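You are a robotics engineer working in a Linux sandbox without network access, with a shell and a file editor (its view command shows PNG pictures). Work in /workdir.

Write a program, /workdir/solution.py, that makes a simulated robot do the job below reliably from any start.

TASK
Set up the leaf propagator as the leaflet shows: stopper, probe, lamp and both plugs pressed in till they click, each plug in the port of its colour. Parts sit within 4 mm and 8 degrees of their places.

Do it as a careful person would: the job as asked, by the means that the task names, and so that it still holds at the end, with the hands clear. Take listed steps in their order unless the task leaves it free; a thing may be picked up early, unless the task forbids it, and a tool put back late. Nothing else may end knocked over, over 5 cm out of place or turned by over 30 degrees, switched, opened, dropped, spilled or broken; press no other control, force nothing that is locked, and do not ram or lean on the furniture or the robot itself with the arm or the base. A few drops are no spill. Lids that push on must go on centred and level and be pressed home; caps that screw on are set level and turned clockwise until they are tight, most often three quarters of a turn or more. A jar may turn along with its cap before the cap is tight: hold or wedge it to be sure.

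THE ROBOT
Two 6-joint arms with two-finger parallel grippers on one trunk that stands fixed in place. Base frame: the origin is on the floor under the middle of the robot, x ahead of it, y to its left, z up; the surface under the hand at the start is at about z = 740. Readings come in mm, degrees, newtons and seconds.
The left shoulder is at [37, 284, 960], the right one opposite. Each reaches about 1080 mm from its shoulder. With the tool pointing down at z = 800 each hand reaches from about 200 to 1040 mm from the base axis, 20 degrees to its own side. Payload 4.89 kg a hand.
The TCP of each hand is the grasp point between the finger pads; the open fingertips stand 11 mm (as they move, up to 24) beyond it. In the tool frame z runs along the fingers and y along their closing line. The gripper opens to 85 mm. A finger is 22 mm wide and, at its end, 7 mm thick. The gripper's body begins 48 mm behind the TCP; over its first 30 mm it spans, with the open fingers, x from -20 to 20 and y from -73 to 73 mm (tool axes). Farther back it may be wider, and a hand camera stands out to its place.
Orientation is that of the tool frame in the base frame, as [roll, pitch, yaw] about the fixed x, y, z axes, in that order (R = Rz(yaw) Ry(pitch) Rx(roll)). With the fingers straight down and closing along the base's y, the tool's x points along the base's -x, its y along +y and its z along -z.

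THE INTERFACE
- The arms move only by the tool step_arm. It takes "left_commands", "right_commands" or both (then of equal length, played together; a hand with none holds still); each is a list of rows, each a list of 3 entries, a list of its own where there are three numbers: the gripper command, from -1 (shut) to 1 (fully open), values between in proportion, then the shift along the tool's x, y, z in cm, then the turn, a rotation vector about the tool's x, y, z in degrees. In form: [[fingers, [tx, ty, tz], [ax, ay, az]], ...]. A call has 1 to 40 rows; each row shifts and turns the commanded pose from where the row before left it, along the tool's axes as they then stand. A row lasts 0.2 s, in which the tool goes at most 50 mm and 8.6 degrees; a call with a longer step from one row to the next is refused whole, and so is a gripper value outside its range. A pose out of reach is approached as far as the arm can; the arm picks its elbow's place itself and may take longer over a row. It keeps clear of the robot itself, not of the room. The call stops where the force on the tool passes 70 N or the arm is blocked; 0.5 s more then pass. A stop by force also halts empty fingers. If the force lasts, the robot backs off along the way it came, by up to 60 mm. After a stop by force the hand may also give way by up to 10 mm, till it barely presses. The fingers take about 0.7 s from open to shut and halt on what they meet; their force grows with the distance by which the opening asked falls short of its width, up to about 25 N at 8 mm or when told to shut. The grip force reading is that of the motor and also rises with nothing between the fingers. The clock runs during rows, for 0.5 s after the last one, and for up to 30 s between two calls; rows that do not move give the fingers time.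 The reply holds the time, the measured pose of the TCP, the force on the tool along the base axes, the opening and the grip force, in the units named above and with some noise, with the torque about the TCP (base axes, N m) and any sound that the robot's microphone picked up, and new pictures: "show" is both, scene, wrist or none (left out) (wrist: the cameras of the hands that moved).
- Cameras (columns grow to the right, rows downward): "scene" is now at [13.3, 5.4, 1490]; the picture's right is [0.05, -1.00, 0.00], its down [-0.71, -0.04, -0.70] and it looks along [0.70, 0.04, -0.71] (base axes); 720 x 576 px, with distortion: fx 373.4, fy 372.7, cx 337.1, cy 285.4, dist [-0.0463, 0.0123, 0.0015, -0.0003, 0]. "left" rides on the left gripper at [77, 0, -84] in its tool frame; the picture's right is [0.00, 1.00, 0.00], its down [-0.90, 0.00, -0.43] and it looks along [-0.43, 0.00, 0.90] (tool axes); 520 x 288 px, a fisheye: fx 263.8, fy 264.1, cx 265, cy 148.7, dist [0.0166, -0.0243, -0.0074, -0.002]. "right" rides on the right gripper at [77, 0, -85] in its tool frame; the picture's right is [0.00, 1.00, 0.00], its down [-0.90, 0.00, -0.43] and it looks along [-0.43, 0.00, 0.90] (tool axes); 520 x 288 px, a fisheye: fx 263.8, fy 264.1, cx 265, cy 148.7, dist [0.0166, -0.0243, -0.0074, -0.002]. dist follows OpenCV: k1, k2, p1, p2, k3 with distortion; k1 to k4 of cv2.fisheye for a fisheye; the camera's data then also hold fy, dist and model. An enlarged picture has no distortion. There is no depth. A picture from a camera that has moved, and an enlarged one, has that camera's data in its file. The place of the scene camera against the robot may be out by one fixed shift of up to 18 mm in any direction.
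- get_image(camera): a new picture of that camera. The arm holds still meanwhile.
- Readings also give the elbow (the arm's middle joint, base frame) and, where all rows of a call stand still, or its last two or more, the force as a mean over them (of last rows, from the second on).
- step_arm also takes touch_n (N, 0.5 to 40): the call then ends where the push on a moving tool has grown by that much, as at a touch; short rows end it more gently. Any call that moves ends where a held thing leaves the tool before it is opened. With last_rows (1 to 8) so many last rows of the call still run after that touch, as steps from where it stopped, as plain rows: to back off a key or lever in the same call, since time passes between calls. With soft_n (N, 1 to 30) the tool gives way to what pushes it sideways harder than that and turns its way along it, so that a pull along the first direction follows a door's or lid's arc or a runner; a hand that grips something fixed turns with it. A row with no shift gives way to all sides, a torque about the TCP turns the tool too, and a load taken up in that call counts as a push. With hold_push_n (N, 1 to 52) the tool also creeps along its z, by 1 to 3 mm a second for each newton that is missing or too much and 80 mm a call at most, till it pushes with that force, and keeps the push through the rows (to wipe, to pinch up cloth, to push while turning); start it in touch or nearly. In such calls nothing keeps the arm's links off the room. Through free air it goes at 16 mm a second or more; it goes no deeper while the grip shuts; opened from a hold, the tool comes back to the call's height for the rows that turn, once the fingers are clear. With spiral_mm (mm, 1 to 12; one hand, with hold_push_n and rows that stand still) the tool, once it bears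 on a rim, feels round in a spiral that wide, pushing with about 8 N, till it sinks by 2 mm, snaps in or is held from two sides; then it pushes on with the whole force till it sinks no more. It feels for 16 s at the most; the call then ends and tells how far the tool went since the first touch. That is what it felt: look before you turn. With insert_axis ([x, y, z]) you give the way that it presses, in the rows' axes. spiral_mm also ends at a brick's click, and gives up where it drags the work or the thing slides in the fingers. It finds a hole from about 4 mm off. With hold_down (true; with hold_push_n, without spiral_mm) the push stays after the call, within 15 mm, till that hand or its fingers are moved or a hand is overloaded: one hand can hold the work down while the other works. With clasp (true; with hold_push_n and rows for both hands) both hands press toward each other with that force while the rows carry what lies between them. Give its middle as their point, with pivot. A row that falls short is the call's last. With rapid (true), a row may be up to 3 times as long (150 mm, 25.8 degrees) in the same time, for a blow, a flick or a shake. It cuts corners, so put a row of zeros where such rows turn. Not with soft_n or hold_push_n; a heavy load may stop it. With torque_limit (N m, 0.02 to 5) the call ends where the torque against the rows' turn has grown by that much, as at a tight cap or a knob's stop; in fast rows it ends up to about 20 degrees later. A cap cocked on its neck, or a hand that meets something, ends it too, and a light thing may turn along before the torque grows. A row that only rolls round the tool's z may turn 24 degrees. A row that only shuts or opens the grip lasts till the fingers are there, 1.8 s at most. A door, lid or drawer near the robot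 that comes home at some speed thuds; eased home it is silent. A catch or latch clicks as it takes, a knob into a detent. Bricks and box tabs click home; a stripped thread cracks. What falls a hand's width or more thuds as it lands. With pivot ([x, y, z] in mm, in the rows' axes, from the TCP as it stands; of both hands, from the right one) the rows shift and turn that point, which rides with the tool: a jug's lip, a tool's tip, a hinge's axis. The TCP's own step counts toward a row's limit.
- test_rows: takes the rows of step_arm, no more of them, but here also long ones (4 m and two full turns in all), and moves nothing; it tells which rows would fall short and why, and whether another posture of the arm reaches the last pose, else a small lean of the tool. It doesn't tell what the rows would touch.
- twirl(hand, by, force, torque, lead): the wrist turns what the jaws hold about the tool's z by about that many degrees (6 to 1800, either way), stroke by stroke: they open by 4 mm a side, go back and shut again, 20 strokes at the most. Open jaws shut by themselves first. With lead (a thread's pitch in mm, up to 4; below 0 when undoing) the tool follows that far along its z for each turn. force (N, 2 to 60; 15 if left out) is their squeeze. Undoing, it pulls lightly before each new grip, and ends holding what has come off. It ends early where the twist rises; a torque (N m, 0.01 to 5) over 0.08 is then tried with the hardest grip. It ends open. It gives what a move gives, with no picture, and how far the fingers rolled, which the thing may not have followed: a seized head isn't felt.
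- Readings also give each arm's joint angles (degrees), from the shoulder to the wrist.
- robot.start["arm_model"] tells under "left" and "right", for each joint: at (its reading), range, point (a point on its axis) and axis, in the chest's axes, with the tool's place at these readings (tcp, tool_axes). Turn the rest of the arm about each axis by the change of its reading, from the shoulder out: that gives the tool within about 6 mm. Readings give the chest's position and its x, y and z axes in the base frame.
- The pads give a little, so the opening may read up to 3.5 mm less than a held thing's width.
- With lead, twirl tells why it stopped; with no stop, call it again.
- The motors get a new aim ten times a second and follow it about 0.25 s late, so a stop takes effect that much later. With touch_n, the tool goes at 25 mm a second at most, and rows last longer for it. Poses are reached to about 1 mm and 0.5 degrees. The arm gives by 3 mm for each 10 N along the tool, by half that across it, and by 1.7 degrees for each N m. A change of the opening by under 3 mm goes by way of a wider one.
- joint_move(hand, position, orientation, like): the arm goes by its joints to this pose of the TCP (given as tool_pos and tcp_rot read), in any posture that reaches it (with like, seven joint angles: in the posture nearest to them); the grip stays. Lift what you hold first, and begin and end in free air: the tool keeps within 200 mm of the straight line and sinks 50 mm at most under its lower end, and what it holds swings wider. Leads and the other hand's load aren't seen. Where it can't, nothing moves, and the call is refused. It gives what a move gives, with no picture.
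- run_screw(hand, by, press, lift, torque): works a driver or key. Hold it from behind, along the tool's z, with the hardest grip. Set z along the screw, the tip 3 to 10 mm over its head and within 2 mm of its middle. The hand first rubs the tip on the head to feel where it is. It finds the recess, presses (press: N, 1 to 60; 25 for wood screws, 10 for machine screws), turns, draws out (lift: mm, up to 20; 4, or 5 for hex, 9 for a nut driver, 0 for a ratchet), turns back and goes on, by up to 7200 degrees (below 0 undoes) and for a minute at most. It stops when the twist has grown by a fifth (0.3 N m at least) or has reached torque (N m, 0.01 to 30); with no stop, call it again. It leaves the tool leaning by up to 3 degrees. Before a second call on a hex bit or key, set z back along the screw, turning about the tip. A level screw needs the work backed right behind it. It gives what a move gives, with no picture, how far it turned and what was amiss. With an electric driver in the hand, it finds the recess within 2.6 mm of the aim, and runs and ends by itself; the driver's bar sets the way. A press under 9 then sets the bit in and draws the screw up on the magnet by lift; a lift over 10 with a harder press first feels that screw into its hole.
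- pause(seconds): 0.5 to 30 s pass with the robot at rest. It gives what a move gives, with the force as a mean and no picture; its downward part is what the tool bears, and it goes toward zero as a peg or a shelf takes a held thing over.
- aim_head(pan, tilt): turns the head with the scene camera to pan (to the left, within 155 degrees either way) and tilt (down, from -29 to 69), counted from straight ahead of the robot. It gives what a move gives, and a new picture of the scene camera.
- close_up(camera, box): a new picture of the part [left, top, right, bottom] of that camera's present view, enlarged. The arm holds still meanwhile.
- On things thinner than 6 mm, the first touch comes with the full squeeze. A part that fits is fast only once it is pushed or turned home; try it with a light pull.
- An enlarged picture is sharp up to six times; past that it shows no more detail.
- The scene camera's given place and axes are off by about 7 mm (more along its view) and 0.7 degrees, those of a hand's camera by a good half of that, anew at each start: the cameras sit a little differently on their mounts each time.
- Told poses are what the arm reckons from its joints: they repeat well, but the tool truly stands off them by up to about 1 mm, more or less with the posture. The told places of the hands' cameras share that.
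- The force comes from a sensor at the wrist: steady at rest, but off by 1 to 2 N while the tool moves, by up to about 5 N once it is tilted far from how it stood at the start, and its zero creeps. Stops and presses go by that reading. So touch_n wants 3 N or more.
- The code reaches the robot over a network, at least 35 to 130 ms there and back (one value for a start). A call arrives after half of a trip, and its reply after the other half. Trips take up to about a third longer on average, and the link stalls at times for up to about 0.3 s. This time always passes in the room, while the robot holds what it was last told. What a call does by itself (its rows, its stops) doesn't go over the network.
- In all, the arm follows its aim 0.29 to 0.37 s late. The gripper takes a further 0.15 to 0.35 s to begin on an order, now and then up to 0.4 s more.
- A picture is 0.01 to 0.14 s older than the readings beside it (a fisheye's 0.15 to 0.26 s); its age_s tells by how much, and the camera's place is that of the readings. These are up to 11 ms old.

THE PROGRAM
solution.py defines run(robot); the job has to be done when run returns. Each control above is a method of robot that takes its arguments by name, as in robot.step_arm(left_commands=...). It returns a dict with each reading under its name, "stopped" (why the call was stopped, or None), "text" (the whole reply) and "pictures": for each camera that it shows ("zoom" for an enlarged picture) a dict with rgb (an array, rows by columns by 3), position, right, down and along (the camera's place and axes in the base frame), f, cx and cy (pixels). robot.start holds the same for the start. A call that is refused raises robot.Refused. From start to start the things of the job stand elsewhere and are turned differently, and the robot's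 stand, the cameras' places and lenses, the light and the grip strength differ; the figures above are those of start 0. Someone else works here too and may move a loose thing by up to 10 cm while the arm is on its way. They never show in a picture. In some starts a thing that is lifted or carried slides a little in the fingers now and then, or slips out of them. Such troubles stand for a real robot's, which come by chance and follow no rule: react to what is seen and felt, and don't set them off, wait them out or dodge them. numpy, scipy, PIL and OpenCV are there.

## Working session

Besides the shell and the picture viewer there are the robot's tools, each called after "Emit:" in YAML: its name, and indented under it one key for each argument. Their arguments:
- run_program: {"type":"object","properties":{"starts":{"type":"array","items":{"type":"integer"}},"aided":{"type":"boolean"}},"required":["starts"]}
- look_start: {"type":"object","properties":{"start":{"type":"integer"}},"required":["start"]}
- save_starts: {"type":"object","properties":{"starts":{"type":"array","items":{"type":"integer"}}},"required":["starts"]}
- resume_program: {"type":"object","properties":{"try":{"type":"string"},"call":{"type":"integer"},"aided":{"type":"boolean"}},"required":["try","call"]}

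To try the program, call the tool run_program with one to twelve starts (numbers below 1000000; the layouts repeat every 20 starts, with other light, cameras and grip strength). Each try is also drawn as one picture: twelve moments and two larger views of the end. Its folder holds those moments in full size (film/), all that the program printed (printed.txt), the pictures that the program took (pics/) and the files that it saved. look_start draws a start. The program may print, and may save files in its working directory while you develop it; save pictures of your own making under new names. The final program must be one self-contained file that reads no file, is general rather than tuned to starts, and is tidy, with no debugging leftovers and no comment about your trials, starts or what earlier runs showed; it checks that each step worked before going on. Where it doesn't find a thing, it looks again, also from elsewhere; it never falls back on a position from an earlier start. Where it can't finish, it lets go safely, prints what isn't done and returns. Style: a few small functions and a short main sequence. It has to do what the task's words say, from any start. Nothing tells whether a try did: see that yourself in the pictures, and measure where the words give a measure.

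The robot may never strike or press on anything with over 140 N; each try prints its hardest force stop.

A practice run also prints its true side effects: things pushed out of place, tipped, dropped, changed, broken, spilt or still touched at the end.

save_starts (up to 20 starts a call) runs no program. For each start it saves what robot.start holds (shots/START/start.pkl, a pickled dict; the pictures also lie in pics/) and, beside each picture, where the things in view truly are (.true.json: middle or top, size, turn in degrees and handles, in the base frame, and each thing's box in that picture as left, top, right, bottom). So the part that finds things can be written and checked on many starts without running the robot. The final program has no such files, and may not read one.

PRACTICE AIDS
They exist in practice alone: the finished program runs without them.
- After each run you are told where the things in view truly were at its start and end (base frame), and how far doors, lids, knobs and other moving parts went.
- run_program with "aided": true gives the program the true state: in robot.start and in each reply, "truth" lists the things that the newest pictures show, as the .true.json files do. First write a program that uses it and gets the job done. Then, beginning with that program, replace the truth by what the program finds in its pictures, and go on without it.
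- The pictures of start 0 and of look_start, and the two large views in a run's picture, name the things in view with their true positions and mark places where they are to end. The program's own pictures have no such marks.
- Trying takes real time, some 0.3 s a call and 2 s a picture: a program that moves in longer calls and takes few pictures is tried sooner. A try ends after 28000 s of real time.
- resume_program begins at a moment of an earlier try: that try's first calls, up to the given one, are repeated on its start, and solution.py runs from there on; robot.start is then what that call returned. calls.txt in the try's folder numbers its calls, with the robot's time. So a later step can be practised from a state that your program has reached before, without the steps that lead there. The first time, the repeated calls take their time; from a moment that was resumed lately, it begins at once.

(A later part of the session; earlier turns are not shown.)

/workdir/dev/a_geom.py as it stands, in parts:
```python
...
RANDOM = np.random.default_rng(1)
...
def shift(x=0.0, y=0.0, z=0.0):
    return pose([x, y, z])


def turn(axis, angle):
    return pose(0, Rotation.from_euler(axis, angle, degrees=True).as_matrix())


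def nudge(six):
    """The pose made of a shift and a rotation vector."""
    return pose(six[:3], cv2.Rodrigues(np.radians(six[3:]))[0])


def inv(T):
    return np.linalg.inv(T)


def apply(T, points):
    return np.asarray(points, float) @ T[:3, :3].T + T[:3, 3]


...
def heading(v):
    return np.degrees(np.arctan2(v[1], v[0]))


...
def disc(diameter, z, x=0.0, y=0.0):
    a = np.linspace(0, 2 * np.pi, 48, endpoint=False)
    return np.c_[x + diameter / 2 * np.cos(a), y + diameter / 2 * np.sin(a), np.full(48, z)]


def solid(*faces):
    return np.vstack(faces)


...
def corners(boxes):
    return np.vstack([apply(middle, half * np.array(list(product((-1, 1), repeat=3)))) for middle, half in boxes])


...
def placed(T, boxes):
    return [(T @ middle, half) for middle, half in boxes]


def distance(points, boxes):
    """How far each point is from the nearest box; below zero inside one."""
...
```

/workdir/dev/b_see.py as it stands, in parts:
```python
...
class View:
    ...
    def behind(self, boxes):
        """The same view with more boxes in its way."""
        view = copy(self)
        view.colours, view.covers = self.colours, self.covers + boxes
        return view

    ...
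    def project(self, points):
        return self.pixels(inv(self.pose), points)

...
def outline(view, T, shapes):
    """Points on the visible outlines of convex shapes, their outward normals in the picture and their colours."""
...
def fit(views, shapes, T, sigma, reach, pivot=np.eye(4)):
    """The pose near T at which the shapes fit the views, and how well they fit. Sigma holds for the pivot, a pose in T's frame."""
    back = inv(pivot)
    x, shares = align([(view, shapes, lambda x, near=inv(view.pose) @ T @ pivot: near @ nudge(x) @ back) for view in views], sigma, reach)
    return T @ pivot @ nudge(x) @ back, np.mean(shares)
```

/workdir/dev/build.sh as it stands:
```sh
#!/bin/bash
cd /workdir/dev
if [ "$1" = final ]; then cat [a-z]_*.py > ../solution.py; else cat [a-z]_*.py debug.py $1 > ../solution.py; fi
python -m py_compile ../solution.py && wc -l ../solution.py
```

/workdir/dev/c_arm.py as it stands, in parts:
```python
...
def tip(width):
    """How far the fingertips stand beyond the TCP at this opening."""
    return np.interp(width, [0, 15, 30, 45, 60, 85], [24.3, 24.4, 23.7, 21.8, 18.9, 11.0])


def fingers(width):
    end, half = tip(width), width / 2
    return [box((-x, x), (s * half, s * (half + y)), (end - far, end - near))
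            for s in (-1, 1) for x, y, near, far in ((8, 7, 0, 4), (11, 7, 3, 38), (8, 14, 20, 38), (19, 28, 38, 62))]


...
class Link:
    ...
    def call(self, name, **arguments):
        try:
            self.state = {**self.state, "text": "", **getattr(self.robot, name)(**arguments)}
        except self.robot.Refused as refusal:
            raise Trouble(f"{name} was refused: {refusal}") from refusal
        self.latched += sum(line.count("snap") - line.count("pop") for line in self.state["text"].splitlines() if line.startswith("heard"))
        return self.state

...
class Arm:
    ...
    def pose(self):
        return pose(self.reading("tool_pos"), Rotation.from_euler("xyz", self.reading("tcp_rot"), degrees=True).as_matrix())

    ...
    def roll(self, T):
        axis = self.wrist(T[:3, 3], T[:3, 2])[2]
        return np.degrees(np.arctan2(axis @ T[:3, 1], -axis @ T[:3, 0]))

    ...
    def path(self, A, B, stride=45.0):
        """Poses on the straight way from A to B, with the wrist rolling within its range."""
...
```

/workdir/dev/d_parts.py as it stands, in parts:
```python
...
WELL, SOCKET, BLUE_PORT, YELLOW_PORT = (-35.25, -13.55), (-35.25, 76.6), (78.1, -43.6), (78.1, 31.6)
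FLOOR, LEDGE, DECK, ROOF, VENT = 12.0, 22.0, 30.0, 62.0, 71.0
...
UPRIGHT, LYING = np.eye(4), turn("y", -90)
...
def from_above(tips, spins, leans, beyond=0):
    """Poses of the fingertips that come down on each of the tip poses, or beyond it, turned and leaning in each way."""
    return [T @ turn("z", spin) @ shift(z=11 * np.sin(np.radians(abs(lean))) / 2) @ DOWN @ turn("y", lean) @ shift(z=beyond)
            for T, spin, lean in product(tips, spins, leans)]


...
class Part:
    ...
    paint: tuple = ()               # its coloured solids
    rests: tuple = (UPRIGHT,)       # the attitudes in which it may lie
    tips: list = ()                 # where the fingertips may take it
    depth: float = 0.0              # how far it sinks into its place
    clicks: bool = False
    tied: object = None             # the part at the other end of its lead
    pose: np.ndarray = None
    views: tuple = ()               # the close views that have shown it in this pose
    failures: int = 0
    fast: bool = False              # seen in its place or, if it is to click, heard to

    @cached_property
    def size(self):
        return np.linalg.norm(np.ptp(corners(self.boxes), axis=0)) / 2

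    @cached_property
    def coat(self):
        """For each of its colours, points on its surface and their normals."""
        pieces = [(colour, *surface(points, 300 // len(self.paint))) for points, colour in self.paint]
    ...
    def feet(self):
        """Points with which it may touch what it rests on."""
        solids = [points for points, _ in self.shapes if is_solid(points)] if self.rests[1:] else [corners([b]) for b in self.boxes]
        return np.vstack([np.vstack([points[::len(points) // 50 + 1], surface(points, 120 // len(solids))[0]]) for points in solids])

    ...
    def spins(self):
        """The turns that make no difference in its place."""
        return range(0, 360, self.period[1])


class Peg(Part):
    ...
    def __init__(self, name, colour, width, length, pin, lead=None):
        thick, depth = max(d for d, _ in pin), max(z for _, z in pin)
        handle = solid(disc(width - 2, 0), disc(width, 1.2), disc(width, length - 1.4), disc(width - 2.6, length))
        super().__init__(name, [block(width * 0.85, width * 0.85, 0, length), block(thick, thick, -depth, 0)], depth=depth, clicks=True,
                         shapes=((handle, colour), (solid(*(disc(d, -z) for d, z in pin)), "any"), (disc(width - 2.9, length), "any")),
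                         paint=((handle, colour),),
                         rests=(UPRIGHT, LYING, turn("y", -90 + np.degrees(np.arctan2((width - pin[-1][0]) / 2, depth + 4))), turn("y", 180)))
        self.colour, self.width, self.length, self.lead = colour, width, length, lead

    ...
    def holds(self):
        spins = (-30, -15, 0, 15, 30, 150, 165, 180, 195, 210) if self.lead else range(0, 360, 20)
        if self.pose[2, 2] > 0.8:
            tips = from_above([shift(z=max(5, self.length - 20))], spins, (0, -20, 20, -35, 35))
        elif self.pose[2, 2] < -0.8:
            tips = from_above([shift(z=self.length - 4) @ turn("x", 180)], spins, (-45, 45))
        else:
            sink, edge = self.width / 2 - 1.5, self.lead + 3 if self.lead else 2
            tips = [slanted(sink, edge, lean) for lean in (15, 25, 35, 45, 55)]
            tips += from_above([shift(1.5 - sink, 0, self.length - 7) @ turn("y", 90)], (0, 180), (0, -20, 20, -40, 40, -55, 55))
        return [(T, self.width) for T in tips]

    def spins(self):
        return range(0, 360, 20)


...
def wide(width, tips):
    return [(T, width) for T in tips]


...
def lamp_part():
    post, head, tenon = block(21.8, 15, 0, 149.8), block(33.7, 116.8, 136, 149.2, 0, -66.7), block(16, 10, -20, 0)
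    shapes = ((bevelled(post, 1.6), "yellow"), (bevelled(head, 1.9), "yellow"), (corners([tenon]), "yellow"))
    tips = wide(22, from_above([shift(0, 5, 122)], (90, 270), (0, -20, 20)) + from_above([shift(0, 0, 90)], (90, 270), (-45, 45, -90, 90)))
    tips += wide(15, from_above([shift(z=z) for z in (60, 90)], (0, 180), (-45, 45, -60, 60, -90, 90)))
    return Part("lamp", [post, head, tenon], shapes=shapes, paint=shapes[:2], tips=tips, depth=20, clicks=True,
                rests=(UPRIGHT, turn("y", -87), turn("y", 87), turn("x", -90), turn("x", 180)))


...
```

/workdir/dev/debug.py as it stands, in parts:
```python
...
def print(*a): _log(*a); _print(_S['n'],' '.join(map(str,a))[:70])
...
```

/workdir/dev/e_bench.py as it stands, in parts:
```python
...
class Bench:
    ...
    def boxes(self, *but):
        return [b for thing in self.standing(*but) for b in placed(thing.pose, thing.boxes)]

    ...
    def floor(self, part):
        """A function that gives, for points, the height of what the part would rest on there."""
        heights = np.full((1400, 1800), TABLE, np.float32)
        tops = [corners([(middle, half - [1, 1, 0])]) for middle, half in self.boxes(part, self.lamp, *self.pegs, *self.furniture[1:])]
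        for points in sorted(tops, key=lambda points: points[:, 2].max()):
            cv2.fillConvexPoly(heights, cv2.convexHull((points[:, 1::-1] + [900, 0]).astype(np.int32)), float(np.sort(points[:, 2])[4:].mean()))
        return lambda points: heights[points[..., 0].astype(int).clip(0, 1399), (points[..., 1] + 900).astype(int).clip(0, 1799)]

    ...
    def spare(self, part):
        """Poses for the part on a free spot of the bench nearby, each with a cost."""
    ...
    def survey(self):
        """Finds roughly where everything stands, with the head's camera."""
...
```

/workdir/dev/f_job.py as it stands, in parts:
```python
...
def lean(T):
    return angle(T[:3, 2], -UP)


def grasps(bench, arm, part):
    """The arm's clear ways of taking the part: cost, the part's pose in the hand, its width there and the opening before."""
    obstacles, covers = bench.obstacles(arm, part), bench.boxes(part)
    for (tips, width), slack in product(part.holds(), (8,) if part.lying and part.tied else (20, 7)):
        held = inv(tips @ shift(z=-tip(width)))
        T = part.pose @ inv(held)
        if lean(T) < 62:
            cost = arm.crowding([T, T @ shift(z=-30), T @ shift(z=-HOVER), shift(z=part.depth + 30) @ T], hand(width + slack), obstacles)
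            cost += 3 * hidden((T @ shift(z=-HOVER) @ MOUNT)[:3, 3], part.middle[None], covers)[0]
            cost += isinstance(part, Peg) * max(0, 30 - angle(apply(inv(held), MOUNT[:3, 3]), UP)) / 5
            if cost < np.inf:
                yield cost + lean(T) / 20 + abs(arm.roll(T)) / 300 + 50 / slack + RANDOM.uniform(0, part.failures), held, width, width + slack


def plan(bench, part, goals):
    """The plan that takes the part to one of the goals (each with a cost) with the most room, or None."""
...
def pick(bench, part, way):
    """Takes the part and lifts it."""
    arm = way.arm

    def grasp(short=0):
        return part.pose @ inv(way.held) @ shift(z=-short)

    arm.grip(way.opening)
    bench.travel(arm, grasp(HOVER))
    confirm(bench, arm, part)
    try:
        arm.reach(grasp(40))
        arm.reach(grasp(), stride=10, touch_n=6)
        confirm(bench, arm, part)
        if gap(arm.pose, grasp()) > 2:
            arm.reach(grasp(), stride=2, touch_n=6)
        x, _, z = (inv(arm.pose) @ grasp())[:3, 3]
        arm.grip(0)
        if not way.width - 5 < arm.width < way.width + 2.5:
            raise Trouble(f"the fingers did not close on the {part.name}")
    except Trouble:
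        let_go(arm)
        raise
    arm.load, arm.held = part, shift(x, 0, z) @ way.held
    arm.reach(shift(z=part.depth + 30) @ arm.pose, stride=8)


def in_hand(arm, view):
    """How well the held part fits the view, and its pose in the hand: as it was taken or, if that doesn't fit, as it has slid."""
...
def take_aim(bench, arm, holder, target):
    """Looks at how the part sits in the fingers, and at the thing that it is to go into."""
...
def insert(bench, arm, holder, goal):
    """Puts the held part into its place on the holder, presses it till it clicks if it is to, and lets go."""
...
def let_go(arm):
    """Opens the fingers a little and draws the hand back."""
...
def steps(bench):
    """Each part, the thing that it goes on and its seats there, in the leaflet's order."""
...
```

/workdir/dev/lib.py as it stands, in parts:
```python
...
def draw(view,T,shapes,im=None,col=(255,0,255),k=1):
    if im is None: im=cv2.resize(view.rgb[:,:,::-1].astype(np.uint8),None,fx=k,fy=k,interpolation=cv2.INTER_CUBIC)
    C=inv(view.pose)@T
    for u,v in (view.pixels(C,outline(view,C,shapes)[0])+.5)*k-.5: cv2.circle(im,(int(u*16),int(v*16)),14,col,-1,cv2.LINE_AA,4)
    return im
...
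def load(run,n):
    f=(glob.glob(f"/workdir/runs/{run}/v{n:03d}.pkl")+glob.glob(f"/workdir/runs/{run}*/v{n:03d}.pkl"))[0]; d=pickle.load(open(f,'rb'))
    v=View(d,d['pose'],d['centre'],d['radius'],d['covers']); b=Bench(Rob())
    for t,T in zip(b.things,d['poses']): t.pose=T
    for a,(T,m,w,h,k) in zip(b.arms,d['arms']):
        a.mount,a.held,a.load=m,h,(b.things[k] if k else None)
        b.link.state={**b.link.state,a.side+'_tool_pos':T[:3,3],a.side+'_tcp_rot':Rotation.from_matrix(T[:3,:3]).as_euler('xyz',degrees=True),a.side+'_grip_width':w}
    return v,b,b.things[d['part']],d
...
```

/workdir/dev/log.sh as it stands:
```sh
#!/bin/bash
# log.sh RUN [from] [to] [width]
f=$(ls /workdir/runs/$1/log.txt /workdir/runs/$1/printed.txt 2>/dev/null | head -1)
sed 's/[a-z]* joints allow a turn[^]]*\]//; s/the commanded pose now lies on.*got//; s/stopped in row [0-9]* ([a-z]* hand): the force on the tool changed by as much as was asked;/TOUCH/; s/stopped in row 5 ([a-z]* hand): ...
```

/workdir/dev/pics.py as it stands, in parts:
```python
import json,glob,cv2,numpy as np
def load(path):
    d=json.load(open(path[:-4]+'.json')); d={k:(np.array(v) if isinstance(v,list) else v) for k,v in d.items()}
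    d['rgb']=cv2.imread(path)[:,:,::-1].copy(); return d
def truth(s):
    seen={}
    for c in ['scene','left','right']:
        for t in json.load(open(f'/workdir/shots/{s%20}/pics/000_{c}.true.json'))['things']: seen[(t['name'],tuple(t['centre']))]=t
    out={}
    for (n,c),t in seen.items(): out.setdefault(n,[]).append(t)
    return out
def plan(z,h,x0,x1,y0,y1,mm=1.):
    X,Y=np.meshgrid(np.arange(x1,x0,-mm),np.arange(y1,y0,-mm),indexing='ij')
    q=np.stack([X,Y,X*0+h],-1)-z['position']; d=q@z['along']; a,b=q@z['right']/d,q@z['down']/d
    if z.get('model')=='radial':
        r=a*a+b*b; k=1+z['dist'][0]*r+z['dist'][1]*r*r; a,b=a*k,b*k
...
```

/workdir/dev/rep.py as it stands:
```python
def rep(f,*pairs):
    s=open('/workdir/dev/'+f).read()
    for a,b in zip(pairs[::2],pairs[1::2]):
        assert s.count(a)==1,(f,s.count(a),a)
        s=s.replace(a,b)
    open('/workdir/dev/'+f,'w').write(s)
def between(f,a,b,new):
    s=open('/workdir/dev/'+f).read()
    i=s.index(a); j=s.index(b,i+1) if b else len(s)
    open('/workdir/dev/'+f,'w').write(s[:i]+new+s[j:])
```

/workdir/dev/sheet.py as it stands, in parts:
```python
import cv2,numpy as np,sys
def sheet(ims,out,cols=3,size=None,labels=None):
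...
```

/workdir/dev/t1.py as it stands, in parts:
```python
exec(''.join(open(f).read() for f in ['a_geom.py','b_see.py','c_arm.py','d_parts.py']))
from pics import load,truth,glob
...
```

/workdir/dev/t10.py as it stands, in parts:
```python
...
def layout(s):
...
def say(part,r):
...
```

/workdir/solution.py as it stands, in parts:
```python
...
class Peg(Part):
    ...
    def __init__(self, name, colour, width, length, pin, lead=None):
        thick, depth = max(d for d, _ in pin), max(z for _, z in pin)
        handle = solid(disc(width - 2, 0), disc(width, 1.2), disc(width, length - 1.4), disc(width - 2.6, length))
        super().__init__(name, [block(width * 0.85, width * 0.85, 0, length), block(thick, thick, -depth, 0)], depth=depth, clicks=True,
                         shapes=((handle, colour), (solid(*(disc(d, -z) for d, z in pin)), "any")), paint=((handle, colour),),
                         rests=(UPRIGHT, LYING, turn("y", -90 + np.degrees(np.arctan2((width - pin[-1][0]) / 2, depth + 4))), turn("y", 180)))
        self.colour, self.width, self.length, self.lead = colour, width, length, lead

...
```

```bash
cd /workdir/dev; export OMP_NUM_THREADS=1; python - <<'E'
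from rep import *
rep('d_parts.py','''                         shapes=((handle, colour), (solid(*(disc(d, -z) for d, z in pin)), "any"), (disc(width - 2.9, length), "any")),
                         paint=((handle, colour),),
''','''                         shapes=((handle, colour), (solid(*(disc(d, -z) for d, z in pin)), "any")), paint=((handle, colour),),
''')
E
cat > /tmp/q.py <<'E'
import sys; sys.path.insert(0,'/workdir/dev')
from lib import *
ims=[]
for run,n in (('023_start107',316),('025_start126',330),('025_start121',294)):
    v,b,p,d=load(run,n); arm=next(a for a in b.arms if a.load); arm.held=d['held0']; v=v.behind(placed(arm.pose,fingers(arm.width-3)))
    pinch=shift(z=tip(arm.width)-10); plain=[(q,'any') for q,_ in p.shapes]
    for steps_ in ([(plain,2)],[(plain,4)],[(p.shapes,4),(plain,2)],[(p.shapes,4)]):
        T=arm.pose@arm.held
        for shapes,reach in steps_:
            T,sh=fit([v],shapes,T,np.array([1.5,.4,1.5,.4,2,.4])*.31+[0,.3,0,2.7,0,2.7],reach,inv(T)@arm.pose@pinch)
        h=inv(arm.pose)@T; print(run,n,round(sh,2),apply(T,[0,0,-13])-apply(arm.pose@arm.held,[0,0,-13]),Rotation.from_matrix((h@inv(d['held0']))[:3,:3]).as_rotvec(degrees=True).round(1))
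        im=draw(v,T,p.shapes); c=v.project(apply(T,[0,0,5])).astype(int); ims.append(im[c[1]-130:c[1]+130,c[0]-130:c[0]+130])
sheet(ims,'/tmp/a.png',4,300)
E
python /tmp/q.py
```

```text
023_start107 316 0.66 [ 0.44 -0.45 -0.72] [ 0.8  0.2 -0.1]
023_start107 316 0.64 [ 0.44 -0.45 -0.7 ] [ 0.8  0.2 -0.1]
023_start107 316 0.68 [ 0.44 -0.47 -0.73] [0.9 0.2 0. ]
023_start107 316 0.2 [ 0.3  -0.13 -0.03] [ 0.4  0.  -0.3]
025_start126 330 0.44 [-0.21  0.38 -0.1 ] [-0.4  0.   0.7]
025_start126 330 0.42 [0.01 0.08 0.17] [ 0.1 -0.   0.4]
025_start126 330 0.44 [-0.23  0.42 -0.22] [-0.2  0.   1.1]
025_start126 330 0.44 [-0.2   0.34 -0.14] [-0.3  0.   0.7]
025_start121 294 0.76 [-1.77  0.86 -0.56] [-2.2  0.3  1.7]
025_start121 294 0.76 [-1.77  0.86 -0.56] [-2.2  0.3  1.7]
025_start121 294 0.81 [-1.99  0.67 -0.58] [-2.2  0.5  2.1]
025_start121 294 0.64 [-1.88  0.72 -0.73] [-2.2  0.4  1.7]
```

View /tmp/a.png

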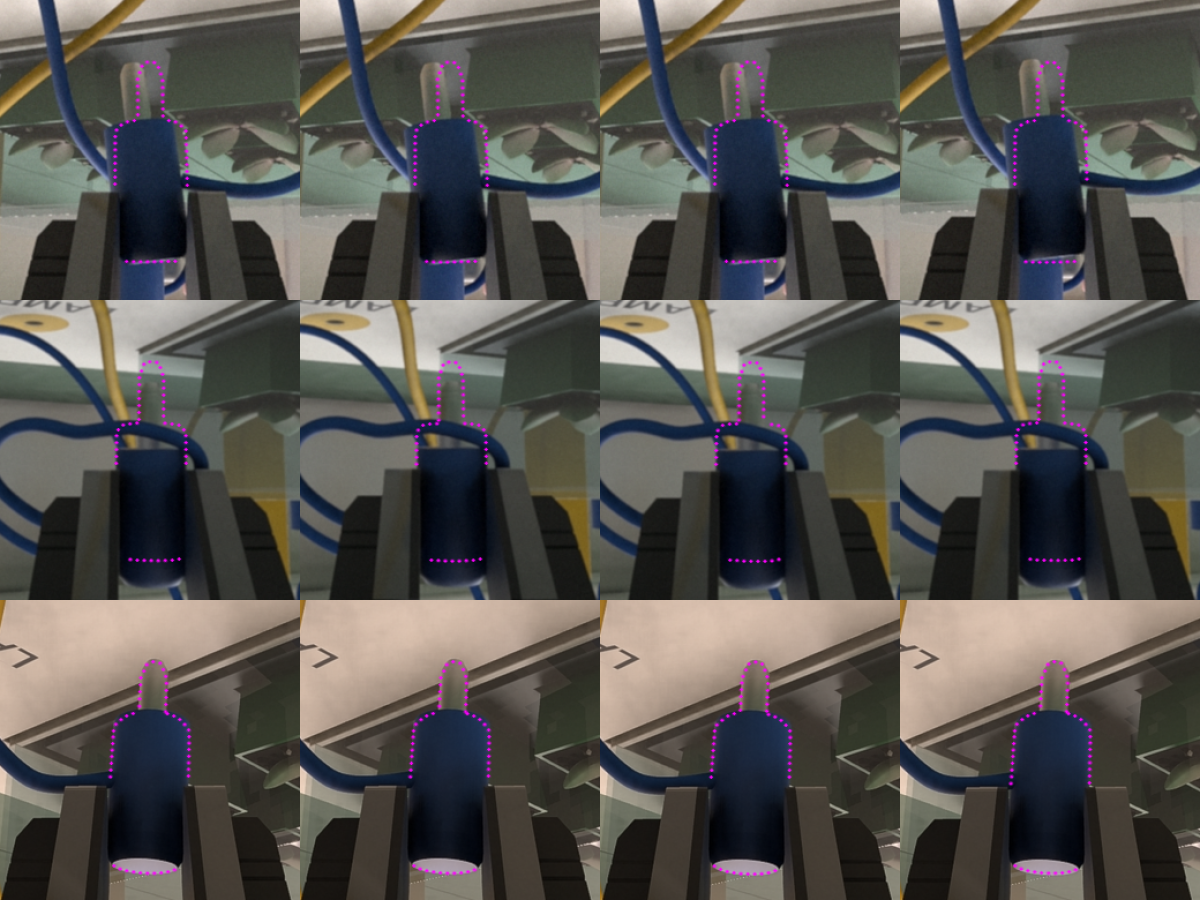

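```bash
cd /workdir/dev; export OMP_NUM_THREADS=1; python - <<'E'
from rep import *
between('f_job.py','def in_hand(','def take_aim(','''def in_hand(arm, view):
    """How well the held part fits the view, and its pose in the hand: as it was taken or, if that doesn't fit, as it has slid."""
    part, pinch = arm.load, arm.pose @ shift(z=tip(arm.width) - 10)
    plain, points = [(points, "any") for points, _ in part.shapes], corners(part.boxes)
    askew = isinstance(part, Peg) and part.lying  # a peg that is taken by its end may swing between the pads

    def settle(start, move, sliding):
        T = pinch @ move @ inv(pinch) @ start
        sigma = np.array([1.5, 0.4, 1.5, 0.4, 2, 0.4]) * (1 if sliding else min(1, part.size / 70)) + askew * np.array([0, 0.3, 0, 2.5, 0, 2.5])
        for shapes, reach in [(part.shapes, 5)] * sliding + [(plain, 1.5 + part.size / 40)]:
            T, share = fit([view], shapes, T, sigma, reach, inv(T) @ pinch)
        slid = np.linalg.norm(apply(T, points) - apply(start, points), axis=1).mean()
        return share - 0.1 * sliding - slid / (40 + part.size), T

    swings = [nudge(np.r_[0, 0, 0, a * arm.held[:3, 0]]) for a in (0, -5, 5)[:3 if askew else 1]]
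    found = [max((settle(arm.pose @ arm.held, swing, False) for swing in swings), key=first)]
    share, T = found[0]
    if share < 0.65 * min(1, len(outline(view, inv(view.pose) @ T, plain)[0]) / 20):
        found += [settle(T, shift(x, 0, z) @ turn("y", a), True) for x, z, a in product((0, -6, 6), (0, -6, 6, 12), (0, -10, 10, -22, 22))]
    share, T = max(found, key=first)
    return share, inv(arm.pose) @ T


''')
E
python t11.py '023*' '025*' | cut -c1-150 | grep -v probe
```

```text
023_start107 316 blue plug lean 50 share 0.89 tip old [-0.1 -0.2 -0.6] new [ 4.  -1.8 -0.7] [ 4.1  0.3 -5.1]
023_start107 420 blue plug lean 50 share 0.86 tip old [-0.8 -6.   0.8] new [-1.1  0.2  0.6] [-0.9 -0.2  1.6]
023_start107 428 blue plug lean 64 share 0.81 tip old [ 0.6 -5.7  0.8] new [ 0.4 -0.   0.3] [ 1.1 -0.   0.5]
023_start107 468 blue plug lean 50 share 0.93 tip old [-0.1 -0.1 -0. ] new [-0.4 -0.3 -0. ] [-0.3  0.1  0.9]
023_start107 476 blue plug lean 55 share 0.90 tip old [-0.3 -3.3  0.7] new [-2.2 -0.6  0.6] [-1.8 -0.2  3.3]
023_start107 484 blue plug lean 55 share 0.77 tip old [-0.1  0.   0.3] new [-1.5 -0.3  0.2] [-1.  -0.1  3. ]
023_start107 511 blue plug lean 55 share 0.96 tip old [ 1.1 -0.6 -0.7] new [ 1.   0.3 -0.7] [ 1.   0.2 -1.2]
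023_start107 533 blue plug lean 70 share 0.83 tip old [ 0.2  0.6 -0. ] new [ 2.8 -0.2  0. ] [-2.8  3.6 -3. ]
023_start107 541 blue plug lean 70 share 0.66 tip old [-0.2  0.2  0.2] new [-2.9 -1.  -0.1] [ 2.7 -0.2  3.9]
023_start107 549 blue plug lean 68 share 0.84 tip old [ 1.5 -4.4  1.3] new [ 1.6 -4.3  1.2] [  0.6 -10.1  -0.9]
023_start107 570 blue plug lean 70 share 0.94 tip old [ 0.2 -0.5 -0.3] new [ 1.6 -0.4 -0.4] [-0.8 -0.4 -2.2]
023_start107 578 blue plug lean 70 share 0.82 tip old [ 1.3 -3.   1.2] new [ 0.7 -2.2  4.4] [-0.7 -1.6  0.9]
023_start107 599 blue plug lean 50 share 1.00 tip old [0.1 0.1 0. ] new [ 0.3 -0.  -0. ] [-0.5 -0.2  0.3]
023_start107 607 blue plug lean 50 share 0.81 tip old [-0.5  0.5  0.2] new [-1.2  4.1  4.7] [-1.7  7.2 -2.4]
023_start107 615 blue plug lean 50 share 0.83 tip old [-0.1  0.1  0.1] new [-5.   5.5  0.3] [ 0.8 11.9 -0.6]
023_start110 374 blue plug lean 70 share 0.93 tip old [ 1.1 -1.  -0.7] new [ 1.3 -0.9 -0.7] [-0.8 -0.7 -0.1]
023_start114 291 blue plug lean 55 share 0.93 tip old [-0.2 -0.  -0.2] new [-0.3  0.2 -0.2] [-0.1  0.1  1. ]
025_start120 468 blue plug lean 70 share 0.94 tip old [-0.   0.1  0.2] new [0.3 0.7 0.3] [-1.2  0.1 -0.1]
025_start121 294 blue plug lean 35 share 0.74 tip old [-5.3 -4.6  1.7] new [-1.8  0.9 -0.6] [-2.2  0.3  1.6]
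025_start123 284 blue plug lean 50 share 0.83 tip old [-2.  -2.7 -1. ] new [ 0.7 -2.1 -1.1] [ 2.3  0.4 -2.2]
025_start126 324 blue plug lean 55 share 0.86 tip old [-0.  -0.1 -0.1] new [-0.1 -0.2 -0.1] [0.5 0.1 0.7]
025_start126 330 blue plug lean 55 share 0.62 tip old [-1.7 -0.9  5. ] new [-1.6 -0.9  5. ] [ 0.3  9.7 -0.1]
025_start126 366 blue plug lean 50 share 0.87 tip old [-0.1 -0.   0. ] new [-0.1  0.  -0. ] [-0.2  0.1 -0.1]
025_start126 374 blue plug lean 50 share 0.58 tip old [-2.5 -2.2  4.9] new [-1.5 -1.6  5. ] [1.1 2.1 0.8]
```

```bash
cd /workdir/dev; export OMP_NUM_THREADS=1; cat > t13.py <<'E'
from t10 import *
import time
def scene(s):
    b=layout(s); st=steps(b); b.probe.pose=b.dome.pose@shift(40,0,VENT); b.lamp.pose=b.base.pose@shift(*SOCKET,DECK); return b
if __name__=='__main__':
  rng=np.random.default_rng(5); N=int(sys.argv[1]); res=[]; t0=time.time()
  while len(res)<N:
    s=rng.choice([0,1,3,4,6,7]); b=scene(s); p=b.blue_plug
    xy=b.base.pose[:2,3]+[rng.uniform(-130,130),rng.uniform(-330,-20)]
    T=pose([*xy,0])@turn('z',rng.uniform(0,360))@LYING; pts=apply(T,p.feet); h=b.floor(p)(pts); hb=h[p.feet[:,2]>=0]
    if np.ptp(hb)>1 or h.max()>hb.max()+1: continue
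    p.pose=shift(z=hb.max()+7)@T
    if distance(apply(p.pose,p.feet)+[0,0,1.5],b.boxes(p)).min()<0: continue
    near=distance(apply(p.pose,p.feet)+[0,0,40],[(shift(z=40)@m,hh) for m,hh in b.boxes(p) if corners([(m,hh)])[:,2].max()>p.pose[2,3]]).min()
    if near>25: continue
    goals=[(0,b.base.pose@shift(*BLUE_PORT,DECK)@turn('z',k)) for k in p.spins()]
    r=plan(b,p,goals); w=r or plan(b,p,b.spare(p)); res.append(2 if r else 1 if w else 0)
    if not w or len(sys.argv)>2: print(s,(p.middle-b.base.pose[:3,3]).round(),f'pin {heading(-p.pose[:,2]):.0f} near {near:.0f}',res[-1],say(p,w),flush=True)
  print(np.bincount(res),(time.time()-t0)/N)
E
python t13.py 60 | tail -1; python - <<'E'
from rep import *
rep('d_parts.py','''            tips += from_above([shift(1.5 - sink, 0, self.length - 7) @ turn("y", 90)], (0, 180), (0, -20, 20, -40, 40, -55, 55))
        return [(T, self.width) for T in tips]
''','''            tips += from_above([shift(1.5 - sink, 0, z) @ turn("y", 90) for z in (self.length - 7, -1.5)], (0, 180), (0, -20, 20, -40, 40, -55, 55))
            middles = [shift(1.5 - sink, y, (self.length - self.depth) / 2) @ turn("y", 90) for y in (0, -6, 6)]
            return wide(self.width, tips) + wide(self.length + self.depth, from_above(middles, (90, 270), (0, -20, 20, -40, 40)))
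        return wide(self.width, tips)
''','''    tips = wide(22, from_above([shift(0, 5, 122)], (90, 270), (0, -20, 20)) + from_above([shift(0, 0, 90)], (90, 270), (-45, 45, -90, 90)))
''','''    tips = [T @ turn("z", spin) for T in from_above([shift(0, 5, 122)], (90,), (0, 20)) for spin in (0, 180)]
    tips = wide(22, tips + from_above([shift(0, 0, 90)], (90, 270), (-45, 45, -90, 90)))
''')
E
python t13.py 60; python - <<'E'
import sys; sys.path.insert(0,'/workdir/dev')
from lib import *
for T,w in lamp_part().tips[:4]: print(T[:3,3],T[:3,2],w)
E
```

```text
[17 23 20] 0.8118921637535095
6 [-11. -40.  37.] pin 22 near 1 0 None
[ 1 39 20] 2.800000313917796
[  0.   5. 122.] [ 0.  0. -1.] 22
[  0.   5. 122.] [ 0.  0. -1.] 22
[  0.     5.   123.88] [-0.   -0.34 -0.94] 22
[  0.     5.   123.88] [-0.   -0.34 -0.94] 22
```

```bash
cd /workdir/dev; export OMP_NUM_THREADS=1; python - <<'E'
from rep import *
rep('d_parts.py','''    failures: int = 0
''','''    failures: int = 0
    missed: tuple = ()              # its poses in the hand for the grasps that have failed
''')
rep('f_job.py','''            if cost < np.inf:
                yield cost + lean(T) / 20 + abs(arm.roll(T)) / 300 + 50 / slack + RANDOM.uniform(0, part.failures), held, width, width + slack
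''','''            cost += 2 * sum(np.allclose(held, old) for old in part.missed) + RANDOM.uniform(0, part.failures)
            if cost < np.inf:
                yield cost + lean(T) / 20 + abs(arm.roll(T)) / 300 + 50 / slack + width / 10, held, width, width + slack
''','''    except Trouble:
        let_go(arm)
''','''    except Trouble:
        part.missed += (way.held,)
        let_go(arm)
''')
E
cat resume.sh; ls /workdir/runs/025_start121/s*; ls /workdir/runs/025_start123/s*; tail -3 /workdir/runs/025_start121/calls.txt | cut -c1-200; grep -E '^ *(29[89]|30[01])' /workdir/runs/025_start121/calls.txt | cut -c1-150
```

```text
#!/bin/bash
# resume.sh RUN N : builds a solution that goes on from the state dump at call N of that run
cd /workdir/dev
f=$(ls ../runs/$1*/s$(printf %03d $2)_*.pkl | head -1)
python - $f <<'P' > /tmp/hook.py
import sys,base64
print("import base64 as _b\n_R=_p.loads(_b.b64decode(%r))"%base64.b64encode(open(sys.argv[1],'rb').read()))
print('''
def _restore(self):
    for t,T in zip(self.things,_R['poses']): t.pose=T
    for a,m in zip(self.arms,_R['mounts']): a.mount=m
    self.link.correction=_R['corr']; self.link.latched=len(_R['clicked']); _S['n']=_R['n']; _S['skip']=[self.things[k] for k in _R['done']]
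    for k in _R['done']: self.things[k].fast=True
Bench.survey=_restore
get_ready=lambda bench:bench.survey()
_inst2=install
def install(bench,part,holder,seat):
    if part in _S['skip']: _S['skip'].remove(part)
    else: _inst2(bench,part,holder,seat)
_run2=run
def run(robot):
    st=_R['start']; st['pictures']={c:{**p,'rgb':np.zeros(p['rgb'],'u1')} for c,p in st['pictures'].items()}
    robot.start={**st,**_R['state'],'pictures':st['pictures']}; _run2(robot)
''')
P
cat /tmp/hook.py $3 > /tmp/hook2.py; ./build.sh /tmp/hook2.py; echo $f
/workdir/runs/025_start121/s046_grid.pkl
/workdir/runs/025_start121/s069_cell.pkl
/workdir/runs/025_start121/s091_cell.pkl
/workdir/runs/025_start121/s113_cell.pkl
/workdir/runs/025_start121/s135_cell.pkl
/workdir/runs/025_start121/s157_dome.pkl
/workdir/runs/025_start121/s179_stopper.pkl
/workdir/runs/025_start121/s200_probe.pkl
/workdir/runs/025_start121/s253_lamp.pkl
/workdir/runs/025_start121/s273_blueplug.pkl
/workdir/runs/025_start121/solution.py
/workdir/runs/025_start123/s043_grid.pkl
/workdir/runs/025_start123/s064_cell.pkl
/workdir/runs/025_start123/s087_cell.pkl
/workdir/runs/025_start123/s109_cell.pkl
/workdir/runs/025_start123/s131_cell.pkl
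/workdir/runs/025_start123/s153_dome.pkl
/workdir/runs/025_start123/s188_stopper.pkl
/workdir/runs/025_start123/s209_probe.pkl
/workdir/runs/025_start123/s261_lamp.pkl
/workdir/runs/025_start123/s308_blueplug.pkl
/workdir/runs/025_start123/solution.py
334 671.1 s pause
335 671.1 s close_up
336 676.2 s step_arm
298 608.2 s step_arm
299 610.3 s step_arm
300 611.4 s pause
301 611.4 s close_up
```

```bash
cd /workdir/dev; cat > /tmp/extra.py <<'E'
def get_ready(bench):
    bench.survey(); bench.link.call('pause',seconds=.5); bench.blue_plug.pose=shift(602,-88,740); bench.arms[1].opening=22
E
./resume.sh 025_start121 273 /tmp/extra.py
```

```text
1487 ../solution.py
../runs/025_start121/s273_blueplug.pkl
```

Emit:
resume_program:
  try: "025_start121"
  call: 299

```text
start 121: the program ran to its end; ended at 849 s after 110 calls; force stops 0; side effects: none; picture: runs/026_start121/film.png
truly, at the start (base frame, mm): cell grid middle [862.0, 211.0, 750.0], turned -107.0 degrees; leaf cutting cell middle [607.0, 358.0, 765.0], turned 68.0 degrees; leaf cutting cell middle [737.0, 153.0, 765.0], turned 96.0 degrees; leaf cutting cell middle [590.0, 261.0, 765.0], turned 114.0 degrees; leaf cutting cell middle [374.0, 95.0, 765.0], turned 163.0 degrees; clear dome middle [820.0, 465.0, 780.0], turned -16.0 degrees; vent stopper middle [750.0, -475.0, 774.0], turned -76.0 degrees; blue probe middle [732.0, -554.0, 748.0], turned -102.0 degrees; grow lamp middle [623.0, -270.0, 835.0], turned -76.0 degrees; yellow plug middle [678.0, -328.0, 779.0], turned -76.0 degrees; blue plug middle [707.0, -445.0, 779.0], turned -76.0 degrees; lamp lead middle [584.0, -323.0, 755.0]; parts block middle [700.0, -366.0, 756.0], turned -76.0 degrees; probe lead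 middle [632.0, -548.0, 758.0]; propagator leaflet middle [899.0, -387.0, 873.0], turned -91.0 degrees; propagator base middle [649.0, -15.0, 755.0], turned -90.0 degrees
truly, at the end (base frame, mm): cell grid middle [635.0, 20.0, 762.0], turned -90.0 degrees; leaf cutting cell middle [604.0, 51.0, 777.0], turned 90.0 degrees; leaf cutting cell middle [666.0, -11.0, 777.0], turned 90.0 degrees; leaf cutting cell middle [604.0, -11.0, 777.0], turned 90.0 degrees; leaf cutting cell middle [666.0, 51.0, 777.0], turned -180.0 degrees; clear dome middle [635.0, 21.0, 802.0], turned -90.0 degrees; vent stopper middle [635.0, 61.0, 835.0], turned -97.0 degrees; blue probe middle [635.0, -19.0, 835.0], turned -161.0 degrees; grow lamp middle [666.0, 20.0, 835.0], turned -90.0 degrees; yellow plug middle [680.0, -93.0, 776.0], turned -116.0 degrees; blue plug middle [606.0, -93.0, 778.0], turned 145.0 degrees
291 Trying again: the right hand fell short: stopped in row 30 (right hand
305 Trying again: the fingers did not close on the blue plug
319 Trying again: the fingers did not close on the blue plug
383 Not done: nothing
```

```bash
cd /workdir/dev; export OMP_NUM_THREADS=1; R=/workdir/runs/026_start121; ./log.sh 026_start121 0 362 200; grep -E '^\[(28[4-9]|290|303|317) ' $R/log.txt | cut -c1-140; ls $R/d*.jpg | head -20 | xargs python sheet.py /tmp/a.png 5 310
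```

```text
[274 2s] === install blue plug
[276 6s] see blue plug False 0.00 [602. -88. 740.] yaw 0.0 tilt 0.0 
[278 10s] see blue plug True 0.84 [624.7 -76.8 779. ] yaw 17.0 tilt 90.2 
[280 16s] see blue plug True 0.73 [624. -76.6 779. ] yaw -167.0 tilt 89.5 
[280 16s] plan blue plug None
[280 19s] plan blue plug right roll 89>-70 lean 20>20 open 47 [ 470.9 -234.5 747. ] yaw 0.0 tilt 90.0
[284 37s] confirm blue plug 0.92 moved [ 2.7 1.3 -0. ] tilt 91 
[288 63s] confirm blue plug 0.49 moved [ 0.4 -0.6 -0. ] tilt 72 
[289 115s] right 40 {'touch_n': 6} [633.1 -88.3 799.4] F [-0.8 0.8 3.6] w 47.3 | TOUCH 
[291 128s] Trying again: the right hand fell short: TOUCH 
[294 141s] see blue plug True 0.84 [626.2 -77.4 779. ] yaw 16.0 tilt 90.4 
[294 142s] plan blue plug None
[294 144s] plan blue plug right roll -96>110 lean 20>20 open 47 [ 470.9 -234.5 747. ] yaw 0.0 tilt 90.0
[298 156s] confirm blue plug 0.90 moved [ 0.5 0.2 -0.1] tilt 92 
[302 182s] confirm blue plug 0.54 moved [ 0.2 0.2 -0.2] tilt 94 
[305 219s] Trying again: the fingers did not close on the blue plug
[308 226s] see blue plug True 0.92 [620.6 -78.3 777. ] yaw 18.7 tilt 90.8 
[308 227s] plan blue plug None
[308 230s] plan blue plug right roll 80>-70 lean 20>20 open 47 [ 470.9 -234.5 747. ] yaw 0.0 tilt 90.0
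[312 248s] confirm blue plug 0.90 moved [ 0.2 -0.8 0.5] tilt 88 
[316 266s] confirm blue plug 0.33 moved [ 0. -0.1 0.3] tilt 89 
[319 308s] Trying again: the fingers did not close on the blue plug
[322 322s] see blue plug True 0.82 [616.3 -78. 777. ] yaw 19.8 tilt 90.6 
[322 323s] plan blue plug None
[322 326s] plan blue plug right roll 81>-67 lean 20>20 open 47 [ 450.9 -214.5 747. ] yaw 0.0 tilt 90.0
[326 346s] confirm blue plug 0.76 moved [ 0.4 -1. 0.5] tilt 88 
[330 354s] confirm blue plug 0.83 moved [ 0. -0.1 0.1] tilt 88 
[335 425s] right 18 {'touch_n': 4} [ 444.5 -206.4 766.9] F [0.9 1.1 1.4] w 39.2 | TOUCH 
[340 441s] see blue plug True 0.92 [ 454.4 -214.7 747. ] yaw -10.4 tilt 88.9 
[340 443s] plan blue plug right roll 38>22 lean 19>70 open 22 [604.8 -92.7 770.1] yaw -49.8 tilt 0.0
[344 458s] confirm blue plug 0.75 moved [ 0.2 -0.1 0. ] tilt 89 
[348 476s] confirm blue plug 0.94 moved [ 3.3 -0.4 0. ] tilt 91 
[354 543s] aim blue plug 0.60 held moved [-0.1 -0.1 -1.9] [0.3 4.5 0.3] holder 0.62 moved [ 0.9 -0.2 -0. ] 
[356 579s] right 29 {'touch_n': 4} [616.4 -94.1 813.1] F [ 0.2 -0.7 3.4] w 13.7 | TOUCH 
[358 600s] right 11 {'touch_n': 4} [ 616.7 -106.4 808.6] F [ 0.3 -0.2 -2.7] w 13.7 | TOUCH 
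[359 633s] right 5 {'hold_push_n': 20, , 'spiral_mm': 4} [ 618. -108. 797.7] F [ 0.8 -0.6 0.8] w 13.7 | went: [1.2, -1.5, -8.8] heard: snap it sank and bears again, or is held from two sides
[361 655s] === install yellow plug
[284 37s] confirm blue plug 0.92 moved [ 2.7  1.3 -0. ] tilt 91 
[285 40s] right 2  [639.7 -99.8 835.2] F [0.2 0.3 0.4] w 46.8 | 
[286 53s] right 5 {'touch_n': 6} [636.3 -87.7 798.3] F [0.1 0.5 1. ] w 47.3 | 
[288 63s] confirm blue plug 0.49 moved [ 0.4 -0.6 -0. ] tilt 72 
[289 115s] right 40 {'touch_n': 6} [633.1 -88.3 799.4] F [-0.8  0.8  3.6] w 47.3 | stopped in row 30 (right hand): the force on the tool cha
[290 122s] right 1  [634.1 -87.9 798.8] F [-0.3  1.3  3.7] w 56.3 | 
[303 203s] right 1  [638.8 -87.6 799.6] F [1.3 0.6 3.1] w 26.0 | 
[317 284s] right 1  [631.5 -90.8 798.6] F [0.7 1.  3.2] w 27.2 | 
```

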